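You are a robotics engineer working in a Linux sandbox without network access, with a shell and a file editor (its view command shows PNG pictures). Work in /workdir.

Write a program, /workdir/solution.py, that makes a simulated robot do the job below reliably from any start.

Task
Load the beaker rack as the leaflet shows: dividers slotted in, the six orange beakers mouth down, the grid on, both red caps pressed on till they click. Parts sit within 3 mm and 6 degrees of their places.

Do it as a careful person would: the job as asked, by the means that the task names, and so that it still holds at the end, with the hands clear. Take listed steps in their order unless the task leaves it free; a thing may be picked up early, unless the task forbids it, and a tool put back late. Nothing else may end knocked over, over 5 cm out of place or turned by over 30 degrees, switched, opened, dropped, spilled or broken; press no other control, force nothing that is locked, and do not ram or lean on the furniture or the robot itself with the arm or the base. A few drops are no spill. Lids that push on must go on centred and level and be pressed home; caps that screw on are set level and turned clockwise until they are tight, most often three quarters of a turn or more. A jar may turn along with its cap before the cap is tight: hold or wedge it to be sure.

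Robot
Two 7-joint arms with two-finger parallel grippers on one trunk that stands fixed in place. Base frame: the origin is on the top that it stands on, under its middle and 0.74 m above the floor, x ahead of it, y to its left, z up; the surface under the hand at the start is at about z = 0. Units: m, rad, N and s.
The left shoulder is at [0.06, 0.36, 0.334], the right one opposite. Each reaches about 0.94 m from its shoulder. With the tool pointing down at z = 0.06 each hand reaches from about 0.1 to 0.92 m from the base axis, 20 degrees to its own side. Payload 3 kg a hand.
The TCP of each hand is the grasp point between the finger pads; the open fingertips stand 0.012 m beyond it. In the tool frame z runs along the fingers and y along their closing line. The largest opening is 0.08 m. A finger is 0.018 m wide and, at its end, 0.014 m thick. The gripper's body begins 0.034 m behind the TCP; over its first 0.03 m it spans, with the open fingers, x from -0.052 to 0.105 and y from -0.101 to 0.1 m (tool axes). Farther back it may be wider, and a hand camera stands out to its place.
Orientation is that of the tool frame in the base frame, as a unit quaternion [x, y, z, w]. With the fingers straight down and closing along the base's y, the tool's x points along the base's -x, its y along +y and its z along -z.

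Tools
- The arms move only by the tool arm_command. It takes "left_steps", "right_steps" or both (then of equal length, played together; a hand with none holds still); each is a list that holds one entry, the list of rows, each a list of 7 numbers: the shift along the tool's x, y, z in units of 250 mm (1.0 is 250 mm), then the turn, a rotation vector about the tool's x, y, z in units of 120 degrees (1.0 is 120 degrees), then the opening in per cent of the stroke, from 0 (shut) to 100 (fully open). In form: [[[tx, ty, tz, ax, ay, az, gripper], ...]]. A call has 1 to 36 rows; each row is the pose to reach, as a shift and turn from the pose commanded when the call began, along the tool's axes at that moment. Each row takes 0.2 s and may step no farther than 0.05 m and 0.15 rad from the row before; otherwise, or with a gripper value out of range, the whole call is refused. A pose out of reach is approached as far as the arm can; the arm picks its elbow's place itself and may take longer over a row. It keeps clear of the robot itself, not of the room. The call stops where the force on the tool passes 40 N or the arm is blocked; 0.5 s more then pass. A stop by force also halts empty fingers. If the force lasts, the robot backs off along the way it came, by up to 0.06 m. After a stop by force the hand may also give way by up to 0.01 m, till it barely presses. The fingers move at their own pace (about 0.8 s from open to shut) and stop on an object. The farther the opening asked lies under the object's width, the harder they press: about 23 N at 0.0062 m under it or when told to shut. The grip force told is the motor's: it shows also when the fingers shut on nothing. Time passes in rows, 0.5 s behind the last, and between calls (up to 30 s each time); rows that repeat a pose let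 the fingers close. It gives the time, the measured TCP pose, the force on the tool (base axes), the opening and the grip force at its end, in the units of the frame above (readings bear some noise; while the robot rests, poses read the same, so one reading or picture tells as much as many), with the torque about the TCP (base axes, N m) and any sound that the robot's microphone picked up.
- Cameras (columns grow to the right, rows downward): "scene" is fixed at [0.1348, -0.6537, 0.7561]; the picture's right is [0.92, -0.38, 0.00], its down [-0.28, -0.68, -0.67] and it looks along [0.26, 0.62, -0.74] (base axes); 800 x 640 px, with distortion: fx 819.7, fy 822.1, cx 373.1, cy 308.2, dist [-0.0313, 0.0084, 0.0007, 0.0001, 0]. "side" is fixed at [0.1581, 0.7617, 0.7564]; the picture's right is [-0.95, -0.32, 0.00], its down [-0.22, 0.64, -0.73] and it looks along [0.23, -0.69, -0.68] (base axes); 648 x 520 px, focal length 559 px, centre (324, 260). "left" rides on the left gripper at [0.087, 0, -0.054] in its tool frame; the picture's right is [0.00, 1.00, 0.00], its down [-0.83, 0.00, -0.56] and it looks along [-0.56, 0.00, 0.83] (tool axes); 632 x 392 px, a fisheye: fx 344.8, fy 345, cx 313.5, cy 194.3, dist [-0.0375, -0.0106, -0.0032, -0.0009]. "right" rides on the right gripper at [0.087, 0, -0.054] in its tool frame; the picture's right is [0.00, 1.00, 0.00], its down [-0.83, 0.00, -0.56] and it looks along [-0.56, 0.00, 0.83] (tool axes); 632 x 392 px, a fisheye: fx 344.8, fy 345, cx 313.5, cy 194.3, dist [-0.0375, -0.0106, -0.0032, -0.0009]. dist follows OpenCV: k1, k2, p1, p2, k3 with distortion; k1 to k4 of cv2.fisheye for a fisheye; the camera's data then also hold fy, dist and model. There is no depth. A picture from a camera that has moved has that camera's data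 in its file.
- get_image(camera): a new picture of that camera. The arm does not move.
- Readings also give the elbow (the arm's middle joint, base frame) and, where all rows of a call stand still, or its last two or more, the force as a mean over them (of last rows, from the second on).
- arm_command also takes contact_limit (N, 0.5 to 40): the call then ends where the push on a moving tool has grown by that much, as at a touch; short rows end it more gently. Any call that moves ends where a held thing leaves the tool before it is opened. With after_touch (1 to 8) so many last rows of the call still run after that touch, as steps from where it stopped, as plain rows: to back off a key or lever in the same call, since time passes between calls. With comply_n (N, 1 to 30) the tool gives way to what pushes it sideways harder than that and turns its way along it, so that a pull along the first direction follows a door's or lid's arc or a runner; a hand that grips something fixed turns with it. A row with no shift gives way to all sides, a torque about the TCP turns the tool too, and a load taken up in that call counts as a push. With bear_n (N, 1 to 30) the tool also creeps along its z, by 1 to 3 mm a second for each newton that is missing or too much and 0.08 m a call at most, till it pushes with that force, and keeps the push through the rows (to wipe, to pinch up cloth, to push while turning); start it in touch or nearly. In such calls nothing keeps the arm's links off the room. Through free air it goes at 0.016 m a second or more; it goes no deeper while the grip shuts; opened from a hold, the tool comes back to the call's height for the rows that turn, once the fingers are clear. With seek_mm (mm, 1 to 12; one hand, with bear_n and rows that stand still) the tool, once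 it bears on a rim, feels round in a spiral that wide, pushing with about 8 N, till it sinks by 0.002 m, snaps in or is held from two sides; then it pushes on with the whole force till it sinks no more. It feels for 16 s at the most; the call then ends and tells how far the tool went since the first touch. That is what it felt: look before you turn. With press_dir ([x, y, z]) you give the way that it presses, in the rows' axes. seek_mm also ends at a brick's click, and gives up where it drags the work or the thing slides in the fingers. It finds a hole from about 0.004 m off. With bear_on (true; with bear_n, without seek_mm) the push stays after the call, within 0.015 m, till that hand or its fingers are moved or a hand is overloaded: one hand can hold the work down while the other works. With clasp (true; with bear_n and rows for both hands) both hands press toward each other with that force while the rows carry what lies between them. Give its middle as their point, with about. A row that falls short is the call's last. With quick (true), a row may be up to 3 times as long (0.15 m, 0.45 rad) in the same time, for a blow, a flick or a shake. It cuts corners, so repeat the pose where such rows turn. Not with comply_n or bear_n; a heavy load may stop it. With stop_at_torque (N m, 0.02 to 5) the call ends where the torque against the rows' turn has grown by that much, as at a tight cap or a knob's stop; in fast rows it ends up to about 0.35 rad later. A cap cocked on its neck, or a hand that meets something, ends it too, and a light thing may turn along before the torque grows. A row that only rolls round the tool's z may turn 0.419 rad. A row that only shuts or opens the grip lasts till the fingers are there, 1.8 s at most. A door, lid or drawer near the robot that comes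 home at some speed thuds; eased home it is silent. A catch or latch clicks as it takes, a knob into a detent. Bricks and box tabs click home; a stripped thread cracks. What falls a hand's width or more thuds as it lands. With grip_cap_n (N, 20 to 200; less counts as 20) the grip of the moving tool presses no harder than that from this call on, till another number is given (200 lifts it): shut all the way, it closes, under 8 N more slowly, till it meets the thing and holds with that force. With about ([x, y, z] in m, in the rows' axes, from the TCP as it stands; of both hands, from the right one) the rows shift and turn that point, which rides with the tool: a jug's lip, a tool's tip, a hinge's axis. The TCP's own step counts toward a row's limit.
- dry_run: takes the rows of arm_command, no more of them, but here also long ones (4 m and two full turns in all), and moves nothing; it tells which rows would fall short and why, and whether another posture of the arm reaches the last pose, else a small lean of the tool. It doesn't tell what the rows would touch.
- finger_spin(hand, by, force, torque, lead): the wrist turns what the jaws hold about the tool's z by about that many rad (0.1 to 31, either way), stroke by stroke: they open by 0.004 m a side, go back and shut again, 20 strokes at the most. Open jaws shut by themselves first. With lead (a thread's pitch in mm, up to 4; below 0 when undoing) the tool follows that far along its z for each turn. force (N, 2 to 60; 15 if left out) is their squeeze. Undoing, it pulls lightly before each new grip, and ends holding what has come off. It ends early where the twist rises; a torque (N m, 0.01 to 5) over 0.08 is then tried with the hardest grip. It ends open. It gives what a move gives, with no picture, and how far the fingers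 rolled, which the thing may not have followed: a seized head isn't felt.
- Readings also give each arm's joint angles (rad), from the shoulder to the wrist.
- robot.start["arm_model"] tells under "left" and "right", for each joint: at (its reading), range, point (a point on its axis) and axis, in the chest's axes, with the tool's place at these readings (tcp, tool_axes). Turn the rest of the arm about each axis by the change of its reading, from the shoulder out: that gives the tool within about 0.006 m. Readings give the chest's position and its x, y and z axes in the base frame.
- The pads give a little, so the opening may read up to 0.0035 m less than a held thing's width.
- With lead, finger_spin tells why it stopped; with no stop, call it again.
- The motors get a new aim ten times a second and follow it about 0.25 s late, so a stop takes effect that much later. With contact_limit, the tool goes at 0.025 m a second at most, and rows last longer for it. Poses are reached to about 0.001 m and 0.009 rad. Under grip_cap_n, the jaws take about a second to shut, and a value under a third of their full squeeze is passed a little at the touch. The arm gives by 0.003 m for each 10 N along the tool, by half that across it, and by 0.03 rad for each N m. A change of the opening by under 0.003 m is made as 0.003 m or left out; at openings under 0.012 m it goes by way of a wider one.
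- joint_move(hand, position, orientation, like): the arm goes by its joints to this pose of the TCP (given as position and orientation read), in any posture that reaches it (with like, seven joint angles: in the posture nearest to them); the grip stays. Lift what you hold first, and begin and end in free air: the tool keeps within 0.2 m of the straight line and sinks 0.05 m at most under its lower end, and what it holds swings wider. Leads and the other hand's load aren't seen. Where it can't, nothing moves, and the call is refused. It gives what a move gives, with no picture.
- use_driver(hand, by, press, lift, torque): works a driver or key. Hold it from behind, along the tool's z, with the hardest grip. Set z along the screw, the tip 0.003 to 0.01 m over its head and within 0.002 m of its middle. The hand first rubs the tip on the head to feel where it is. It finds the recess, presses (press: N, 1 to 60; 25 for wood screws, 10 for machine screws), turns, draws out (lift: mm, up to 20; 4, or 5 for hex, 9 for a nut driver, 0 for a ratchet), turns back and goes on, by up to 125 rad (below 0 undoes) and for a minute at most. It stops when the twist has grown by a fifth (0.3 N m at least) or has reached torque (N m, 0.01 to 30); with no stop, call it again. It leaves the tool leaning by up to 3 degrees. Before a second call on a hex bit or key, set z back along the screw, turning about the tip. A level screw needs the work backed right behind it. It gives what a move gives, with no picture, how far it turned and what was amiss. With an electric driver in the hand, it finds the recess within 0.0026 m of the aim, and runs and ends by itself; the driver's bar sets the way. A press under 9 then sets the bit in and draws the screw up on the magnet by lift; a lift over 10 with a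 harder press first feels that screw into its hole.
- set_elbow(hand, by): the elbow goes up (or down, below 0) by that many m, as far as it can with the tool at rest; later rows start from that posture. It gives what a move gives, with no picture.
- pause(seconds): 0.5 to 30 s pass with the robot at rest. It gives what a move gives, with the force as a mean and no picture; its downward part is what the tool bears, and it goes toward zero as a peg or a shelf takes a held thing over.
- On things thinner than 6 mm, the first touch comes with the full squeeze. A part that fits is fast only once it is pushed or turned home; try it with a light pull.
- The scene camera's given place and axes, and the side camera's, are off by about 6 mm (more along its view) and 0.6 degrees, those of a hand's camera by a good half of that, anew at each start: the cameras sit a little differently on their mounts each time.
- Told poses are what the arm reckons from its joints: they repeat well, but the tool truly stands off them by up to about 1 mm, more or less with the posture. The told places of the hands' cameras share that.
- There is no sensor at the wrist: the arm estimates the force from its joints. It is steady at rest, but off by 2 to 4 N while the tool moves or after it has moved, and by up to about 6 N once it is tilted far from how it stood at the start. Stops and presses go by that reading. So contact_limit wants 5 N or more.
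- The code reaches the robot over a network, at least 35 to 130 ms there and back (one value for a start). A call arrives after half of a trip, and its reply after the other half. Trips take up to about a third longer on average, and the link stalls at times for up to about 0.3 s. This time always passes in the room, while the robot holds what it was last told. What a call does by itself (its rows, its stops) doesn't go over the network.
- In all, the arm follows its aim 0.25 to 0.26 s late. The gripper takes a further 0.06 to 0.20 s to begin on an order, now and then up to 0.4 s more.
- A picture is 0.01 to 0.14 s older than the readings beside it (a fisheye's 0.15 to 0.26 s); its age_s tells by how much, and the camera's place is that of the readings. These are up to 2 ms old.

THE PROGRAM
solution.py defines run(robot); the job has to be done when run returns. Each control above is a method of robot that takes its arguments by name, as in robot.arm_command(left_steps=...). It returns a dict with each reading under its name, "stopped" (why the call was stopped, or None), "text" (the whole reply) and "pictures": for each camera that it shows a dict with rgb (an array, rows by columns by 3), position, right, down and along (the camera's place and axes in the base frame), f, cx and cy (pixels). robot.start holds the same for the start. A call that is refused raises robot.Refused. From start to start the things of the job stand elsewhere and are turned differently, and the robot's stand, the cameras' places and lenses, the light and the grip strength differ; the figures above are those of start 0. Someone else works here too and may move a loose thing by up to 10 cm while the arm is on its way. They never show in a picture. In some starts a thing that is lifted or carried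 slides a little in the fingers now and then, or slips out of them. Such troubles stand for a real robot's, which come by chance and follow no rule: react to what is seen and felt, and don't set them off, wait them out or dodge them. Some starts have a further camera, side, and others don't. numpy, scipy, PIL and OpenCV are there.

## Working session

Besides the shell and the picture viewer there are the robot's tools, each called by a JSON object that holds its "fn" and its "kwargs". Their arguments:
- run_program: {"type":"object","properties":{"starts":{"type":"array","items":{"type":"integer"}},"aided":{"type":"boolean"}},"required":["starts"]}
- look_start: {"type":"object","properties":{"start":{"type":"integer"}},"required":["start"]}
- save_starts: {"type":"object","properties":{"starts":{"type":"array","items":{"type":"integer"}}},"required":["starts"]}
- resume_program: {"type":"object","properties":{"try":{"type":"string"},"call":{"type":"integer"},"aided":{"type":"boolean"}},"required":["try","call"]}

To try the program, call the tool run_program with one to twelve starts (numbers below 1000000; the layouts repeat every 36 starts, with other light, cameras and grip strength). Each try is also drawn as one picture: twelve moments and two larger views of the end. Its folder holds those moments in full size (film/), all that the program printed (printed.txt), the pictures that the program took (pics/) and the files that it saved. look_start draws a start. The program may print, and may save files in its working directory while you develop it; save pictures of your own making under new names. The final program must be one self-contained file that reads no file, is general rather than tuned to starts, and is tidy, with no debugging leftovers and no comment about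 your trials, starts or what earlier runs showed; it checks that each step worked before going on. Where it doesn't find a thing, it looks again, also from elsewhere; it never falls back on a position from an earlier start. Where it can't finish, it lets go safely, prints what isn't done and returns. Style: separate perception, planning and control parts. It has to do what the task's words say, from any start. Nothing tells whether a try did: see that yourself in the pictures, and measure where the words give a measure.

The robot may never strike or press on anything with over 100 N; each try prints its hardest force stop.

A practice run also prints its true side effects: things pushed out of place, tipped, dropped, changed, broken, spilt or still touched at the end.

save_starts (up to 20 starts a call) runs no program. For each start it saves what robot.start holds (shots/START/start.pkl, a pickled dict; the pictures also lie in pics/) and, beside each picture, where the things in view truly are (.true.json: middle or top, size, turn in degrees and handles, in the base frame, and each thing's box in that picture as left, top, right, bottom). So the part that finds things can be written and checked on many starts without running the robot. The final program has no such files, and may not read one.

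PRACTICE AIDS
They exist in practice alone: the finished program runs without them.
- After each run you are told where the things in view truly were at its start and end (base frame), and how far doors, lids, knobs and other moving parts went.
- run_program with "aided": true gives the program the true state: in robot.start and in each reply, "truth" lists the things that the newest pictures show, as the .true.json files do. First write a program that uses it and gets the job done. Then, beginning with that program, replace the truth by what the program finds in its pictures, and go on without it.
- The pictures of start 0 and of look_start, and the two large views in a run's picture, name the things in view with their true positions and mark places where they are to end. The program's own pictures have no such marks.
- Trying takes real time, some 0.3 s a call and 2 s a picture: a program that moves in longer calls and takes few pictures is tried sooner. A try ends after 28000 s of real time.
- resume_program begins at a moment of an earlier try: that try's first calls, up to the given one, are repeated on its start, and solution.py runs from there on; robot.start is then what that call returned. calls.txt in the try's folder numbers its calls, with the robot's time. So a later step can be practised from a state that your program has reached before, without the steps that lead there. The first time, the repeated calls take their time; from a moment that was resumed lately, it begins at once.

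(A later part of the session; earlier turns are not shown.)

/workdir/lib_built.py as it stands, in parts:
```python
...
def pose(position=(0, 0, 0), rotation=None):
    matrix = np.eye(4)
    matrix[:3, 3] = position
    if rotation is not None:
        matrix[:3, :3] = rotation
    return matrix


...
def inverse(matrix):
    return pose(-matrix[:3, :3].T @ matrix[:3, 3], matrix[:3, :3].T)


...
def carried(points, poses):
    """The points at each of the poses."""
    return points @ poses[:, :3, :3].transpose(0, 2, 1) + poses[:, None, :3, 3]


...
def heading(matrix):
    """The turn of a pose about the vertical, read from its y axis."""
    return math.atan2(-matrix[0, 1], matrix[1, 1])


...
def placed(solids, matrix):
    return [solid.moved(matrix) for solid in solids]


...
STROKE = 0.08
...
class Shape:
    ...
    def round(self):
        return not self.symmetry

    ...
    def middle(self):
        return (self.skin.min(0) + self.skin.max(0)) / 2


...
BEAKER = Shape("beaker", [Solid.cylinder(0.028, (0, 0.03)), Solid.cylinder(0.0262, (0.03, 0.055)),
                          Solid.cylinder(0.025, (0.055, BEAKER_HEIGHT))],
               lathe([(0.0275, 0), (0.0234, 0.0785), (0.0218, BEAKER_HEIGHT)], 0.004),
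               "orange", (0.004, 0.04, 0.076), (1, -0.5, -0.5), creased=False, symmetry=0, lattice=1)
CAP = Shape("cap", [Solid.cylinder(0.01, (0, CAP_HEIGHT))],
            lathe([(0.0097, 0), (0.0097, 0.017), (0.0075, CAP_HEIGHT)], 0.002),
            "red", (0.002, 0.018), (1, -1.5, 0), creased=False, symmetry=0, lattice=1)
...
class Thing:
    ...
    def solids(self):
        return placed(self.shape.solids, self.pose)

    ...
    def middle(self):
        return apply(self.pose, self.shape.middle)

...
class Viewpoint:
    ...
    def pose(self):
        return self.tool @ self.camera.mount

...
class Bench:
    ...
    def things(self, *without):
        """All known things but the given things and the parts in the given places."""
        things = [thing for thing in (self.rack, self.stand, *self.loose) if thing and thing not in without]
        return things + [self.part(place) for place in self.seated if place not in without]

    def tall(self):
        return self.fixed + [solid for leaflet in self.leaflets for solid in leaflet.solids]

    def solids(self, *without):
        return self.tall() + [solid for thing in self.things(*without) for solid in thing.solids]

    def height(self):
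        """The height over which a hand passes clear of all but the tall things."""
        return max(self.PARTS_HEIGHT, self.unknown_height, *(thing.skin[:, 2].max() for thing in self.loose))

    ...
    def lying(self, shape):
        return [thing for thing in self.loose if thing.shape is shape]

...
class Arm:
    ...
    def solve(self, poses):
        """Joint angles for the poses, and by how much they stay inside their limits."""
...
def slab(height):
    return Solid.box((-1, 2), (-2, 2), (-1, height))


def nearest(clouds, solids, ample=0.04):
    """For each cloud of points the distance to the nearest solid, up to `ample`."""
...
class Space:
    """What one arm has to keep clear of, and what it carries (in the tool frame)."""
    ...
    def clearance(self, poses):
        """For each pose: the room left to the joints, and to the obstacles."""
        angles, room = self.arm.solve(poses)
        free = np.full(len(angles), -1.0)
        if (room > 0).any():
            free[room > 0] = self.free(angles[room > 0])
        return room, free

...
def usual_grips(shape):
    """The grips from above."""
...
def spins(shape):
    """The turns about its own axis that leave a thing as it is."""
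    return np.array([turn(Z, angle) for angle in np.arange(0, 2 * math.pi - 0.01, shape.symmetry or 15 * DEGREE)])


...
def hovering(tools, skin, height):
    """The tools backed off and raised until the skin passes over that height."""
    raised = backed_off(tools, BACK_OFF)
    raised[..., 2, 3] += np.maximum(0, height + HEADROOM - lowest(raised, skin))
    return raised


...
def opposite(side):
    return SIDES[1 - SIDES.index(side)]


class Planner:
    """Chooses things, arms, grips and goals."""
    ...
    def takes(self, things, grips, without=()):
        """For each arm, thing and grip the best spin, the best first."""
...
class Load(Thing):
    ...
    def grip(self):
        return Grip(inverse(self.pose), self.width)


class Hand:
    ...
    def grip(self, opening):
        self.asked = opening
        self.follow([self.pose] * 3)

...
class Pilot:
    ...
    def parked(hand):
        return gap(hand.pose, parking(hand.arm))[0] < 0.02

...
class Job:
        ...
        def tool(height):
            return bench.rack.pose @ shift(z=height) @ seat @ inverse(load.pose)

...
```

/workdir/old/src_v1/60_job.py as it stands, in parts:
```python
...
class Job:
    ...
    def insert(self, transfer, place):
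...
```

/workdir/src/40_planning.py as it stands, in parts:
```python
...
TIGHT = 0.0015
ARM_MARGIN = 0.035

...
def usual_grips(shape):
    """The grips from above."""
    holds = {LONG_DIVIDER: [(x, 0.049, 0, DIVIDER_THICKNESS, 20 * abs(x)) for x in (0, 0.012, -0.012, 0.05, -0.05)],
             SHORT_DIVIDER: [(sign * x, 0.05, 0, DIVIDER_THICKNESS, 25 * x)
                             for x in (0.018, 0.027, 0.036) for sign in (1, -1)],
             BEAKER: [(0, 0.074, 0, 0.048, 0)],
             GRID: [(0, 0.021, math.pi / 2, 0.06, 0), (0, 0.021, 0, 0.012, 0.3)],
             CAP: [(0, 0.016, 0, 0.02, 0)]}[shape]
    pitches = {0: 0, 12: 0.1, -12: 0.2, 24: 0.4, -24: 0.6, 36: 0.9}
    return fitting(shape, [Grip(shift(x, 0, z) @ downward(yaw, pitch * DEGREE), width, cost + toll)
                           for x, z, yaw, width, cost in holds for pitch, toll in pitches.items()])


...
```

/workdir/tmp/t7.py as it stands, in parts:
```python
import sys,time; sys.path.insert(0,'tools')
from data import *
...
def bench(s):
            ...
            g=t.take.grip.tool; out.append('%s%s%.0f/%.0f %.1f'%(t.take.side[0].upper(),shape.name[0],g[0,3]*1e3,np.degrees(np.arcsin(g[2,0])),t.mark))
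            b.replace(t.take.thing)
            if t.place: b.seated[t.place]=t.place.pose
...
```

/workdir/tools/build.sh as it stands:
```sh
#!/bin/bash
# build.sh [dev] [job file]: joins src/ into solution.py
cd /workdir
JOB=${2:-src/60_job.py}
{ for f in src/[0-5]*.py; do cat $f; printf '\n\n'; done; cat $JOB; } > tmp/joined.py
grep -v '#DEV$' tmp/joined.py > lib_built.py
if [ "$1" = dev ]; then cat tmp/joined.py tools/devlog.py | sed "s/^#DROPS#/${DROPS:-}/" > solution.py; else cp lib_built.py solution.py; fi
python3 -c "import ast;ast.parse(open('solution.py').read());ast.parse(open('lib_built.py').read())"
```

```bash
cd /workdir; tools/build.sh dev; cat > tmp/t9.py <<'EOF'
from t7 import *
import lib_built as L
for s in (8,15):
    b,arms=bench(s); P=Planner(arms,b)
    print(s, [(t.shape.name[0],t.middle[:2].round(3).tolist()) for t in b.things()], arms['right'].shoulder)
    for t in b.lying(BEAKER)+b.lying(CAP):
        T=P.takes([t],usual_grips(t.shape))
        print(s,t.shape.name,t.middle[:2],' '.join('%s%.0f:%.1f'%(k.side[0],np.degrees(np.arcsin(k.grip.tool[2,0])),k.mark) for k in T))
        if T: continue
        for side,arm in arms.items():
            near=b.solids(t)+[slab(0)]; high=[slab(b.height()),*b.tall(),*P.parked[opposite(side)]]
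            for g in usual_grips(t.shape):
                tools=t.pose@spins(t.shape)@g.tool
                ang,room=arm.solve(tools)
                ok=room>0
                if not ok.any(): print('   ',side,g.cost,'no reach', room.max().round(2)); continue
                low=Space(arm,near,g.taking)
                f=nearest(carried(low.skin,tools[ok]),near,0.02); f2=low.clearance(tools[ok])[1]
                ab=Space(arm,high,STROKE,placed(t.shape.solids,inverse(g.tool)))
                tr,tf=ab.clearance(hovering(tools[ok],ab.skin,b.height()))
                print('   ',side,g.cost,np.flatnonzero(ok),'hand',(f*1e3).round(),'link',(f2*1e3).round(),'top',tr.round(2),(tf*1e3).round())
EOF
timeout 500 python3 tmp/t9.py
```

```text
8 [('r', [0.204, -0.011]), ('d', [0.335, 0.229]), ('s', [0.336, 0.231]), ('l', [0.335, 0.177]), ('s', [0.335, 0.282]), ('b', [0.47, -0.204]), ('b', [0.14, -0.18]), ('b', [0.341, -0.223]), ('b', [0.195, -0.283]), ('b', [0.438, -0.357]), ('b', [0.346, -0.319]), ('g', [0.477, -0.005]), ('c', [0.199, 0.212]), ('c', [0.276, 0.134])] [ 0.06  -0.36   0.334]
8 beaker [ 0.47  -0.204] r-0:3.1 r12:3.1 l-0:3.0 r-12:3.0 l12:2.9 l-12:2.8 r24:2.8 l24:2.6 r-24:2.6 l-24:2.4 r36:2.3 l36:2.1
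8 beaker [ 0.14 -0.18] l-24:2.5 r36:1.6
8 beaker [ 0.341 -0.223] l-0:3.0 l12:2.9 l-12:2.8 r24:2.7 l24:2.6 r12:2.6 r-12:2.5 r-24:2.5 l-24:2.4 r36:2.2 r-0:2.2 l36:2.1
8 beaker [ 0.195 -0.283] 
    right 0 no reach -1.0
    right 0.1 no reach -0.14
    right 0.2 no reach -0.15
    right 0.4 no reach -0.18
    right 0.6 no reach -0.18
    right 0.9 no reach -0.04
    left 0 [ 0  1  6  7  8  9 10 11 12 13 14 15 16 17 18 19 20 21 22 23] hand [-17. -21. -17. -30. -27. -29. -16.  -1.  19.  19.  20.  19.  20.  -3.
 -17. -30. -27. -29. -16.  -1.] link [-17. -21. -17. -30. -27. -29. -16.  -7.  -7.  -7.  -7.  -7.  -7.  -7.
 -17. -30. -27. -29. -16.  -7.] top [0.51 0.25 0.1  0.36 0.62 0.81 0.81 0.81 0.81 0.81 0.81 0.81 0.81 0.81
 0.81 0.81 0.81 0.81 0.81 0.77] [-69. -70. -84. -84. -83. -85. -71. -69. -69. -69. -69. -69. -69. -76.
 -84. -84. -83. -85. -71. -69.]
    left 0.1 [ 0  1  2  3  7  8  9 10 11 12 13 14 15 16 17 18 19 20 21 22 23] hand [ -0. -10.  -9. -10. -27. -27. -31. -27. -13.   8.   5.   8.   5.   8.
 -14. -28. -31. -27. -26.  -9.  11.] link [ -9. -10.  -9. -10. -27. -27. -31. -27. -35. -44. -50. -52. -50. -43.
 -34. -37. -36. -33. -28. -22. -15.] top [ 0.69  0.45  0.2  -0.07  0.38  0.72  0.97  0.93  0.89  0.84  0.79  0.73
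  0.68  0.63  0.6   0.58  0.57  0.59  0.61  0.65  0.7 ] [  -75.   -80.   -80. -1000.   -87.   -84.   -82.   -85.   -92.   -97.
  -100.   -99.   -96.   -91.   -84.   -81.   -84.   -84.   -67.   -48.
   -57.]
    left 0.2 [ 0  6  7  8  9 10 11 12 13 14 15 16 17 18 19 20 21 22 23] hand [-20. -28. -31. -27. -26.  -9.  12.  20.  20.  20.  20.  20.  10. -11.
 -27. -27. -31. -27. -13.] link [-44. -37. -36. -33. -28. -21. -15.  -9.  -3.   2.   8.  15.  10. -11.
 -27. -27. -31. -27. -35.] top [0.3  0.13 0.35 0.58 0.61 0.65 0.7  0.76 0.81 0.86 0.91 0.95 0.98 1.
 1.   0.99 0.97 0.84 0.56] [-97. -81. -84. -84. -67. -48. -44. -41. -39. -40. -41. -45. -53. -71.
 -87. -84. -82. -85. -92.]
    left 0.4 [ 0  1  2  3  4  7  8  9 10 11 12 13 14 15 16 17 18 19 20 21 22 23] hand [ 13.   5.   7.   6.  14. -23. -27. -33. -35. -30.  -6. -10.  -8. -10.
  -7. -32. -34. -32. -27. -22.  -2.  20.] link [  2.   5.   7.   6.   7. -23. -27. -33. -35. -44. -65. -80. -86. -79.
 -63. -70. -71. -63. -49. -33. -18.  -6.] top [ 0.69  0.64  0.43  0.21 -0.05  0.43  0.8   0.92  1.02  0.94  0.85  0.75
  0.64  0.53  0.43  0.34  0.29  0.27  0.3   0.37  0.47  0.58] [  -76.   -76.   -76.   -73. -1000.   -70.   -85.   -81.   -92.  -108.
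  -122.  -130.  -129.  -119.  -104.   -89.   -80.   -84.   -64.   -44.
   -46.   -63.]
    left 0.6 [ 6  7  8  9 10 11 12 13 14 15 16 17 18 19 20 21 22 23] hand [-34. -32. -27. -22.  -2.   7.   8.   8.   8.  16.  17.  20.  -3. -23.
 -27. -33. -35. -30.] link [-71. -63. -49. -33. -18.  -6.   2.   8.   8.   9.   7.   9.  -3. -23.
 -27. -33. -35. -44.] top [0.14 0.27 0.3  0.37 0.47 0.58 0.69 0.79 0.89 0.97 1.   0.86 0.76 0.74
 0.8  0.85 0.55 0.3 ] [ -80.  -84.  -64.  -44.  -27.  -25.  -22.  -18.  -19.  -23.  -26.  -32.
  -48.  -70.  -85.  -81.  -92. -108.]
    left 0.9 [ 0  1  2  3  4  5  6  7  8  9 10 11 12 13 14 15 16 17 21 22 23] hand [ 20.  20.  15.   9.   9.  20.   4. -17. -27. -33. -37. -47. -24. -20.
 -18. -20. -25. -49. -16.   6.  20.] link [  28.   25.   15.    9.    9.    3.  -15.  -17.  -27.  -33.  -37.  -47.
  -59.  -89. -110.  -86.  -80.  -94.  -16.    6.   22.] top [ 0.61  0.76  0.65  0.51  0.35  0.15 -0.2   0.43  0.62  0.83  1.01  0.96
  0.84  0.7   0.54  0.36  0.17 -0.02  0.06  0.25  0.43] [  -64.   -63.   -63.   -63.   -54.   -42. -1000.   -49.   -68.   -83.
   -87.  -109.  -132.  -154.  -149.  -127.  -125. -1000.   -33.   -45.
   -57.]
8 beaker [ 0.438 -0.357] r12:3.0 r-0:3.0 r-12:2.9 r24:2.8 r-24:2.5 l24:2.4 r36:2.3 l12:2.3 l-24:2.2 l-12:2.2 l36:1.9
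8 beaker [ 0.346 -0.319] l12:2.8 l-12:2.7 r24:2.6 l24:2.5 r-24:2.4 r12:2.3 l-24:2.3 r-12:2.2 r36:2.1 l36:1.9
8 cap [0.199 0.212] 
    right 0 [ 0  1  2  3  4  5  6  7  8  9 10 11 12 13 14 15 16 17 18 22 23] hand [ 4.  4. -1. -1. -1. -2.  1. -1. -2. -0. -2. -2. -1. -1. -1. -1. -1. -2.
  1. -1. -0.] link [ 4.  4. -1. -1. -1. -2.  1. -1. -2. -0. -2. -2. -1. -1. -1. -1. -1. -2.
  1. -1. -0.] top [0.55 0.81 0.93 0.93 0.93 0.93 0.93 0.93 0.93 0.93 0.93 0.93 0.93 0.93
 0.93 0.85 0.59 0.33 0.06 0.02 0.29] [-22. -23. -25. -24. -26. -22. -22. -22. -22. -22. -22. -22. -22. -23.
 -25. -24. -26. -22. -22. -22. -22.]
    right 0.1 [ 0  1  2  3  4  5  6  7  8  9 10 11 12 13 14 15 16 17 21 22 23] hand [ 2.  2. -2. -1. -1. -2. -0. -2. -2. -1.  2.  2.  2.  2. -1. -1. -2. -2.
 -1. -2. -2.] link [ 2.  2. -2. -1. -1. -2. -0. -2. -2. -1.  2.  2.  2.  2. -1. -1. -2. -2.
 -1. -2. -2.] top [0.79 1.01 0.99 0.97 0.95 0.94 0.94 0.96 0.99 1.02 0.99 0.95 0.91 0.87
 0.83 0.8  0.72 0.33 0.06 0.32 0.57] [ -3. -14. -26. -25. -28. -38. -49. -58. -63. -64. -61. -54. -44. -32.
 -24. -27. -21.  -5.  -9.  -8.   1.]
    right 0.2 [ 0  1  2  3  4  5  6  7  8  9 10 11 12 13 14 15 16 17 18] hand [ 2.  2. -1. -1. -2. -2. -1. -2. -2. -1. -2. -1. -2. -1. -2. -2. -1. -2.
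 -0.] link [ 2.  2. -1. -1. -2. -2. -1. -2. -2. -1. -2. -1. -2. -1. -2. -2. -1. -2.
 -0.] top [0.25 0.51 0.79 0.8  0.78 0.77 0.78 0.8  0.83 0.86 0.9  0.94 0.99 1.03
 0.96 0.74 0.53 0.32 0.11] [-44. -32. -24. -27. -21.  -5.   3.   7.   9.   9.   8.   3.  -3. -14.
 -26. -25. -28. -38. -49.]
    right 0.4 [ 0  1  2  3  4  5  6  7  8  9 10 11 12 13 14 15 16 17 18 19 20 21 22 23] hand [-0. -1. -2. -2. -2. -4. -1. -1. -1. -0.  1.  1. -3. -2.  1. -1. -2. -2.
 -2. -1. -2. -1. -2. -2.] link [ -0.  -1.  -2.  -2.  -2.  -4.  -1.  -1. -15. -20. -13.   1.  -3.  -2.
   1.  -1.  -2.  -2.  -2.  -1.  -2.  -1.  -2.  -2.] top [ 0.97  0.92  0.84  0.78  0.74  0.72  0.73  0.77  0.83  0.9   0.99  0.99
  0.91  0.84  0.79  0.73  0.6   0.39 -0.47 -0.05  0.22  0.44  0.62  0.8 ] [   -1.   -13.   -26.   -41.   -55.   -65.   -69.   -91.  -107.  -111.
  -100.   -80.   -57.   -33.   -27.   -22.    -6.    16. -1000. -1000.
    -7.    -6.    -7.    -2.]
    right 0.6 [ 3  4  5  6  7  8  9 10 11 12 13 14 15 16 17 18] hand [-1. -2. -2. -2. -1. -1. -3. -2. -2. -2. -2. -2. -2. -2. -4. -1.] link [-1. -2. -2. -2. -1. -1. -3. -2. -2. -2. -2. -2. -2. -2. -4. -1.] top [0.62 0.6  0.51 0.58 0.71 0.78 0.84 0.9  0.98 1.   0.92 0.84 0.69 0.51
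 0.32 0.13] [-22.  -6.  16.  17.  17.  17.  16.  13.   7.  -1. -13. -26. -41. -55.
 -65. -69.]
    right 0.9 [ 0  1  2  3  4  5  6  7  8  9 10 11 12 13 14 15 16 18 19 20 21 22 23] hand [ -1.  -2.  -2.  -2.  -2.  -9. -15.  -2.   0.   1.   1.  -0. -16.  -5.
   1.   1.  -2.  -0.  -2.  -2.  -2.  -2.  -2.] link [ -1.  -2.  -2.  -2.  -2.  -9. -21. -24. -51. -61. -46. -16. -16.  -5.
   1.   1.  -2.  -0.  -2.  -2.  -2.  -2.  -2.] top [0.92 0.79 0.67 0.57 0.5  0.47 0.49 0.56 0.65 0.77 0.9  1.02 0.93 0.85
 0.79 0.74 0.56 0.53 0.63 0.69 0.77 0.87 0.97] [  12.    1.  -19.  -43.  -70.  -96. -110. -103. -138. -155. -120.  -85.
  -51.  -23.  -21.   -6.   15.   -4.    7.    7.    9.    7.    8.]
    left 0 no reach -0.19
    left 0.1 [ 0  1  2  3  4  5  6 12 13 14 15 16 17 18] hand [ 2.  2. -2. -1. -1. -2. -0.  2.  2. -1. -1. -2. -2. -1.] link [-38. -35. -29. -20.  -9.  -2.  -0.   2.   2. -11. -22. -30. -36. -38.] top [-0.21 -0.24 -0.27 -1.   -1.   -1.   -1.   -1.   -1.   -1.   -1.   -0.26
 -0.23 -0.21] [-1000. -1000. -1000. -1000. -1000. -1000. -1000. -1000. -1000. -1000.
 -1000. -1000. -1000. -1000.]
    left 0.2 [ 0  1  2  3  4  5  6 13 14 15 16 17 18] hand [ 2.  2. -1. -1. -2. -2. -1. -1. -2. -2. -1. -2. -0.] link [  2.   2. -11. -22. -30. -35. -38. -35. -29. -20.  -9.  -2.  -0.] top [-1.   -1.   -1.   -1.   -0.3  -0.44 -0.24 -0.24 -0.27 -1.   -1.   -1.
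 -1.  ] [-1000. -1000. -1000. -1000. -1000. -1000. -1000. -1000. -1000. -1000.
 -1000. -1000. -1000.]
    left 0.4 [ 0  1  2  3  4  5  6  7 11 12 13 14 15 16 17 18 19 20 21 22 23] hand [-0. -1. -2. -2. -2. -4. -1. -1.  1. -3. -2.  1. -1. -2. -2. -2. -1. -2.
 -1. -2. -2.] link [-15. -27. -34. -35. -31. -22. -10.  -1.  -0. -13. -25. -32. -35. -33.
 -25. -12.  -1.  -2.  -1.  -2.  -2.] top [-0.09 -0.14 -0.19 -0.26 -1.   -1.   -1.   -1.   -1.   -1.   -1.   -1.
 -0.24 -0.18 -0.13 -0.09 -0.06 -0.04 -0.03 -0.04 -0.06] [-1000. -1000. -1000. -1000. -1000. -1000. -1000. -1000. -1000. -1000.
 -1000. -1000. -1000. -1000. -1000. -1000. -1000. -1000. -1000. -1000.
 -1000.]
    left 0.6 [ 0  1  2  3  4  5  6  7  8  9 10 11 12 13 14 15 16 17 18 19 23] hand [-3. -2.  1. -1. -2. -2. -2. -1. -1. -3. -2. -2. -2. -2. -2. -2. -2. -4.
 -1. -1. -4.] link [-13. -25. -32. -35. -33. -25. -12.  -1.  -1.  -3.  -2.  -2. -15. -27.
 -34. -35. -31. -22. -11.  -1.  -4.] top [-1.   -1.   -1.   -0.39 -0.39 -0.23 -0.08 -0.05 -0.04 -0.03 -0.04 -0.06
 -0.09 -0.14 -0.19 -0.26 -1.   -1.   -1.   -1.   -1.  ] [-1000. -1000. -1000. -1000. -1000. -1000. -1000. -1000. -1000. -1000.
 -1000. -1000. -1000. -1000. -1000. -1000. -1000. -1000. -1000. -1000.
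 -1000.]
    left 0.9 [ 0  1  2  3  4 14 15 16 17 18 19 20 21 22 23] hand [-1. -2. -2. -2. -2.  1.  1. -2. -2. -0. -2. -2. -2. -2. -2.] link [ -1.  -2. -15. -29. -37. -36. -27. -12.  -2.  -0.  -2.  -2.  -2.  -2.
  -2.] top [ 0.03 -0.03 -0.1  -0.18 -0.28 -0.25 -0.16 -0.08 -0.02  0.04  0.08  0.1
  0.11  0.1   0.07] [   17. -1000. -1000. -1000. -1000. -1000. -1000. -1000. -1000.    17.
    17.    17.    17.    17.    17.]
8 cap [0.276 0.134] r12:1.4 l12:0.9
15 [('r', [0.272, 0.008]), ('d', [0.334, 0.28]), ('s', [0.335, 0.333]), ('s', [0.335, 0.281]), ('l', [0.335, 0.23]), ('b', [0.417, -0.179]), ('b', [0.322, -0.18]), ('b', [0.211, -0.185]), ('b', [0.403, -0.267]), ('b', [0.315, -0.311]), ('b', [0.201, -0.291]), ('g', [0.474, 0.055]), ('c', [0.49, 0.252]), ('c', [0.608, 0.296])] [ 0.06  -0.36   0.334]
15 beaker [ 0.417 -0.179] r-0:3.1 l-0:3.0 r12:3.0 r-12:2.9 l12:2.9 l-12:2.8 r24:2.8 l24:2.6 r-24:2.5 l-24:2.4 r36:2.3 l36:2.1
15 beaker [ 0.322 -0.18 ] l-0:3.1 l12:3.0 l-12:2.9 r24:2.7 r12:2.7 l24:2.7 r-12:2.6 l-24:2.5 r-24:2.3 r-0:2.3 r36:2.2 l36:2.1
15 beaker [ 0.211 -0.185] l-12:2.9 l24:2.7 l-24:2.5 l36:2.2 r36:2.0 r24:1.9 r-24:1.7
15 beaker [ 0.403 -0.267] r12:3.0 l-0:2.9 r-12:2.9 l12:2.8 l-12:2.8 r-0:2.7 r24:2.7 r-24:2.5 l24:2.5 l-24:2.3 r36:2.2 l36:2.0
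15 beaker [ 0.315 -0.311] l12:2.8 l-12:2.7 l24:2.5 l-24:2.3 r24:2.2 r36:2.2 l36:2.0 r-24:2.0
15 beaker [ 0.201 -0.291] 
    right 0 no reach -1.0
    right 0.1 no reach -0.13
    right 0.2 no reach -0.16
    right 0.4 no reach -0.18
    right 0.6 no reach -0.18
    right 0.9 no reach -0.03
    left 0 [ 0  1  6  7  8  9 10 11 12 13 14 15 16 17 18 19 20 21 22 23] hand [-19. -20. -20. -28. -25. -26. -10.   6.  20.  20.  20.  20.  19.  -5.
 -20. -28. -25. -26. -10.   6.] link [-19. -20. -20. -28. -25. -26. -10.  -5.  -5.  -5.  -5.  -5.  -5.  -5.
 -20. -28. -25. -26. -10.  -5.] top [0.52 0.26 0.09 0.35 0.62 0.77 0.77 0.77 0.77 0.77 0.77 0.77 0.77 0.77
 0.77 0.77 0.77 0.77 0.77 0.77] [-66. -67. -84. -84. -83. -80. -66. -66. -66. -66. -66. -66. -66. -79.
 -84. -84. -83. -80. -66. -66.]
    left 0.1 [ 0  1  2  3  7  8  9 10 11 12 13 14 15 16 17 18 19 20 21 22 23] hand [  0.  -9.  -7.  -6. -26. -25. -29. -23.  -6.   8.   7.   9.   7.   8.
 -15. -26. -28. -25. -22.  -3.   8.] link [-11.  -9.  -7.  -6. -26. -25. -29. -25. -35. -44. -49. -51. -47. -40.
 -38. -41. -40. -36. -30. -24. -17.] top [ 0.7   0.46  0.2  -0.06  0.37  0.71  0.94  0.9   0.86  0.81  0.75  0.7
  0.64  0.59  0.56  0.53  0.53  0.54  0.57  0.61  0.66] [  -79.   -79.   -79. -1000.   -88.   -82.   -78.   -84.   -91.   -95.
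   -97.   -95.   -91.   -85.   -78.   -80.   -87.   -79.   -59.   -44.
   -63.]
    left 0.2 [ 0  6  7  8  9 10 11 12 13 14 15 16 17 18 19 20 21 22 23] hand [-25. -26. -28. -25. -22.  -3.  17.  17.  19.  20.  20.  20.   6. -14.
 -26. -25. -29. -23.  -6.] link [-44. -41. -40. -36. -30. -24. -17. -11.  -6.  -1.   4.  11.   6. -14.
 -26. -25. -29. -25. -35.] top [0.31 0.12 0.35 0.54 0.57 0.61 0.66 0.72 0.77 0.83 0.87 0.91 0.95 0.96
 0.97 0.96 0.93 0.85 0.57] [-95. -80. -87. -79. -59. -43. -39. -37. -36. -37. -39. -43. -57. -78.
 -88. -82. -78. -84. -91.]
    left 0.4 [ 0  1  2  3  4  7  8  9 10 11 12 13 14 15 16 17 18 19 20 21 22 23] hand [ 12.   7.   9.   8.  17. -23. -25. -32. -36. -23.  -4.  -8.  -6.  -8.
  -9. -34. -30. -28. -24. -16.   5.  20.] link [  3.   7.   9.   7.   5. -23. -25. -32. -36. -48. -68. -82. -85. -76.
 -64. -74. -73. -63. -48. -32. -17.  -5.] top [ 0.64  0.64  0.43  0.21 -0.05  0.41  0.81  0.92  0.99  0.91  0.82  0.72
  0.6   0.49  0.38  0.29  0.23  0.21  0.24  0.32  0.42  0.53] [  -74.   -72.   -74.   -66. -1000.   -79.   -86.   -79.   -95.  -110.
  -123.  -128.  -123.  -111.   -96.   -88.   -84.   -80.   -57.   -37.
   -49.   -65.]
    left 0.6 [ 6  7  8  9 10 11 12 13 14 15 16 17 18 19 20 21 22 23] hand [-30. -28. -24. -16.  -3.  -8.  -8.   6.  15.  15.   2.  -7.  -7. -23.
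 -25. -32. -36. -23.] link [-73. -63. -48. -32. -17.  -8.  -8.   6.   9.   7.   2.  -7.  -7. -23.
 -25. -32. -36. -48.] top [0.13 0.21 0.24 0.32 0.42 0.53 0.65 0.76 0.85 0.94 1.01 0.88 0.78 0.75
 0.81 0.86 0.56 0.32] [ -84.  -80.  -57.  -37.  -25.  -21.  -17.  -14.  -17.  -21.  -23.  -36.
  -55.  -79.  -86.  -79.  -95. -110.]
    left 0.9 [ 0  1  2  3  4  5  6  7  8  9 10 11 12 13 14 15 16 21 22 23] hand [ 11.  10.  10.  10.  10.  10.   1. -19. -25. -34. -38. -40. -17. -18.
 -16. -16. -26. -10.  13.  18.] link [  11.   10.   10.   10.   10.    2.  -18.  -19.  -25.  -34.  -38.  -40.
  -64.  -94. -106.  -78.  -85.  -10.   10.   18.] top [ 0.56  0.72  0.65  0.5   0.34  0.14 -0.21  0.43  0.62  0.83  1.02  0.93
  0.81  0.67  0.5   0.31  0.1  -0.04  0.18  0.38] [  -62.   -60.   -62.   -58.   -47.   -35. -1000.   -55.   -75.   -83.
   -93.  -116.  -139.  -156.  -140.  -117.  -124. -1000.   -47.   -57.]
15 cap [0.49  0.252] l-0:2.4 r-0:2.2 l12:2.0 l-12:1.9 r12:1.7 l24:1.4 l-24:1.2 r-12:1.1 r24:1.1 l36:0.8 r36:0.5
15 cap [0.608 0.296] l-0:2.3 l12:1.9 l-12:1.8 l24:1.3 l-24:1.1 l36:0.7
```

```bash
cd /workdir; sed -i 's/^ARM_MARGIN = 0.035/ARM_MARGIN = 0.022/; s/-24: 0.6, 36: 0.9}/-24: 0.6, 36: 0.9, 46: 1.2}/' src/40_planning.py; tools/build.sh dev; (timeout 560 python3 tmp/t7.py 0 1 2 3 4 5 > tmp/o1 2>&1 &) ; timeout 560 python3 tmp/t7.py 8 9 15 23 27 35 > tmp/o2 2>&1; sleep 5; cat tmp/o1 tmp/o2
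```

```text
0 241 Rl0/12 6.1|Rs-36/-12 5.0|Ls27/24 5.1|Rb0/46 3.5|Lb0/-12 5.1|Rb0/12 5.3|Lb0/-0 5.8|Lb0/-0 5.8|Rb0/-0 5.8|Rg0/-0 6.1|Lc0/36 3.2|Lc0/-0 4.8 8s 63s
1 253 Rl12/24 5.3|Ls-36/-12 5.1|Rs-36/-12 5.2|Rb0/46 2.5|Rb0/24 3.1|Rb0/46 3.7|Rb0/-24 4.5|Rb0/-0 5.1|Rb0/-0 5.5|Lg0/-0 5.9|Lc0/12 3.2|Lc0/-0 4.8 7s 53s
2 268 Ll0/12 6.0|Ls27/24 5.1|Ls36/12 5.1|Rb0/46 3.3|Lb0/-24 4.4|Lb0/-0 5.6|Lb0/-0 5.7|Lb0/-0 5.7|Rb0/-0 5.8|Lg0/-0 6.2|Lc0/24 2.3|Lc0/-0 4.5 10s 68s
3 217 Rl0/12 6.1|Rs-36/-12 4.9|Rs-36/-12 5.1|Lb0/-0 5.1|Rb0/-0 5.5|Rb0/-0 5.8|Lb0/-0 5.9|Lb0/-0 5.6|Rb12/60 5.2 RELAY[ 0.288 -0.262]|Lb0/12 4.3|Rg0/-0 6.2|Rc0/12 3.4|Lc0/-0 4.6 6s 64s
8 265 Rl0/12 6.1|Ls27/24 5.1|Rs-36/-12 5.1|Rb0/46 3.0|Lb0/-12 5.0|Lb0/-0 5.7|Lb0/-0 5.7|Rb0/-0 5.7|Rb0/-0 5.8|Lg0/-0 6.1|Rc0/-12 2.6|Rc0/-0 4.5 9s 65s
9 278 Rl12/24 5.5|Ls27/24 5.1|Ls-36/-12 5.2|Lb0/12 5.1|Lb0/-0 5.7|Rb0/-0 5.8|Lb0/-0 5.8|Rb0/-0 5.8|Lb0/-45 5.1 RELAY[ 0.352 -0.222]|Lb0/-0 5.5|Lg0/-0 6.2|Lc0/-0 4.5|Lc0/-0 4.9 7s 70s
15 274 Rl0/12 6.1|Ls27/24 5.1|Ls27/24 5.1|Rb0/46 3.0|Lb0/12 5.1|Lb0/-0 5.6|Rb0/-0 5.6|Lb0/-0 5.9|Lb0/-0 5.6|Lg0/-0 6.2|Rc0/-0 4.5|Lc0/-0 4.9 7s 70s
23 288 Rl12/24 5.5|Rs-36/-12 5.2|Ls-36/-12 5.2|Lb0/36 4.1|Rb0/36 4.1|Lb0/-12 5.0|Rb0/-0 5.7|Lb0/-0 5.7|Rb0/-0 5.8|Rg0/12 6.1|Lc0/-0 4.4|Lc0/-0 4.8 8s 68s
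27 257 Rl0/12 6.1|Ls27/24 5.1|Ls-36/-12 5.2|Rb0/46 2.9|Lb0/-0 5.4|Lb0/-0 5.7|Lb0/-0 5.7|Rb0/-0 5.8|Rb0/-0 5.8|Lg0/-0 6.2|Lc0/-0 4.2|Lc4/30 3.3 RELAY[0.352 0.386]|Lc0/-12 2.9 10s 68s
35 264 Rl0/12 6.1|Ls27/24 5.1|Ls-36/-12 5.2|Lb0/12 5.2|Lb0/-0 5.7|Lb0/-0 5.7|Rb0/-0 5.9|Rb0/-0 5.8|Lb-4/-45 5.1 RELAY[ 0.352 -0.222]|Lb0/-0 5.6|Lg0/-0 6.1|Rc0/36 2.4|Lc0/-0 4.4 9s 70s
```

```bash
cd /workdir; pkill -f t7.py; sed -i "s/^            b.replace(t.take.thing)/            b.replace(t.take.thing); os.environ.get('V') and print(out[-1],t.take.thing.middle,'%.0f'%(time.time()-t1),flush=True)/; s/^import sys,time/import os,sys,time/" tmp/t7.py; (timeout 200 python3 tmp/t7.py 5 > tmp/o1 2>&1 &) ; V=1 timeout 200 python3 -X faulthandler -c "
import faulthandler,sys,runpy; faulthandler.dump_traceback_later(190); sys.argv=['t7','4']; sys.path.insert(0,'.'); runpy.run_path('tmp/t7.py',run_name='__main__')" 2>&1 | tail -40; cat tmp/o1
```

```text
Ll0/12 6.1 [0.335 0.077 0.035] 3
Ls-36/-12 5.2 [0.336 0.182 0.035] 11
Ls-36/-12 5.2 [0.335 0.13  0.035] 14
Rb0/36 4.0 [ 0.302 -0.423  0.041] 24
Rb0/-0 5.0 [ 0.493 -0.424  0.039] 32
Lb0/12 5.1 [ 0.313 -0.332  0.04 ] 38
Lb0/-0 5.2 [ 0.415 -0.317  0.04 ] 42
Rb12/60 5.1 [ 0.192 -0.406  0.041] 48
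Lb0/-12 4.7 [ 0.352 -0.358  0.04 ] 51
Lg0/-0 6.1 [ 0.476 -0.069  0.014] 109
Lc0/-0 4.3 [0.249 0.043 0.01 ] 113
Timeout (0:03:10)!
Thread 0x00007f622e30e780 (most recent call first):
  File "/workdir/lib_built.py", line 154 in distance
  File "/workdir/lib_built.py", line 1196 in nearest
  File "/workdir/lib_built.py", line 1483 in rate
  File "/workdir/lib_built.py", line 1524 in moves
  File "/workdir/lib_built.py", line 1564 in relay
  File "/workdir/lib_built.py", line 1465 in roundabout
  File "/workdir/lib_built.py", line 1461 in next_move
  File "tmp/t7.py", line 21 in <module>
  File "<frozen runpy>", line 88 in _run_code
  File "<frozen runpy>", line 98 in _run_module_code
  File "<frozen runpy>", line 294 in run_path
  File "<string>", line 2 in <module>
5 259 Rl0/12 6.1|Ls27/24 5.1|Ls-36/-12 5.1|Lb0/12 5.1|Lb0/-0 5.5|Rb0/-0 5.8|Lb0/-0 5.8|Rb0/-0 5.8|Lb0/-45 5.1 RELAY[ 0.352 -0.222]|Rb0/12 4.8|Rg0/-0 6.2|Lc0/-0 3.9|Rc0/-0 4.8 9s 71s
```

```bash
cd /workdir; cat > tmp/t10.py <<'EOF'
from t7 import *
s=int(sys.argv[1])
b,arms=bench(s)
print(s, [(t.shape.name[0],t.middle[:2].round(3).tolist(),round(np.degrees(heading(t.pose)))) for t in b.things()], [l.pose[:3,3] for l in b.leaflets], b.table)
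pickle.dump((b,arms),open(f'tmp/bench{s}.pkl','wb')) if 0 else None
EOF
timeout 100 python3 tmp/t10.py 4; ls runs/007_start4 runs/007_start4/pics | head -20; ls shots | head -50
```

```text
4 [('r', [0.207, -0.164], 2), ('d', [0.334, 0.13], 0), ('s', [0.335, 0.13], 0), ('l', [0.335, 0.077], 0), ('s', [0.336, 0.182], 0), ('b', [0.415, -0.317], 0), ('b', [0.313, -0.332], 0), ('b', [0.493, -0.424], 0), ('b', [0.192, -0.406], 0), ('b', [0.198, -0.308], 0), ('b', [0.302, -0.423], 0), ('g', [0.476, -0.069], 88), ('c', [0.194, 0.032], 0), ('c', [0.249, 0.043], 0)] [array([ 0.555,  0.666, -0.   ]), array([ 0.559, -0.104, -0.001])] [[ 0.752  0.442]
 [ 0.552  0.858]
 [ 0.544  0.866]
 [ 0.536  0.874]
 [ 0.52   0.882]
 [ 0.48   0.89 ]
 [ 0.08   0.842]
 [ 0.056  0.834]
 [ 0.024  0.818]
 [ 0.     0.794]
 [ 0.    -0.558]
 [ 0.016 -0.574]
 [ 0.488 -0.582]
 [ 0.624 -0.582]
 [ 0.632 -0.574]
 [ 0.64  -0.566]
 [ 0.664 -0.454]
 [ 0.752  0.13 ]]
runs/007_start4:
calls.txt
film
film.png
log.pkl
pics
printed.txt
solution.py

runs/007_start4/pics:
000_left.json
000_left.png
000_right.json
000_right.png
000_scene.json
000_scene.png
000_side.json
000_side.png
008_right.json
008_right.png
0
1
10
11
12
13
14
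15
16
17
18
19
2
20
21
22
23
24
25
26
27
28
29
3
30
31
32
33
34
35
4
5
6
7
8
9
```

{"fn": "look_start", "kwargs": {"start": 4}}

```text
time: 0.0
left_position: [0.5547, -0.076, 0.2829]
left_orientation: [0.0, 1.0, 0.0, 0.0]
left_ft_force: [0.0, 0.0, 0.0]
left_moment: [0.0, 0.0, 0.0]
left_width: 0.0801
left_finger_force: 0.0
left_joint angles: [0.642, 0.38, 0.093, 1.679, -0.038, 1.084, 0.747]
left_elbow: [0.21, 0.2382, 0.5968]
right_position: [0.4783, -0.4922, 0.3157]
right_orientation: [0.001, 1.0, 0.0, 0.0]
right_ft_force: [0.0, 0.0, 0.0]
right_moment: [0.0, 0.0, 0.0]
right_width: 0.0801
right_finger_force: 0.0
right_joint angles: [-0.319, -0.309, 0.012, 2.449, 0.003, 1.002, -0.307]
right_elbow: [0.044, -0.3539, 0.66]
chest position: [-0.0001, 0.0001, 0.3341]
chest axes: [[1.0, 0.0, 0.0], [0.0, 1.0, 0.0], [0.0, 0.0, 1.0]]
pictures: runs/013_start4/pics/000_scene.png, runs/013_start4/pics/000_right.png, runs/013_start4/pics/000_left.png, runs/013_start4/pics/000_side.png
```

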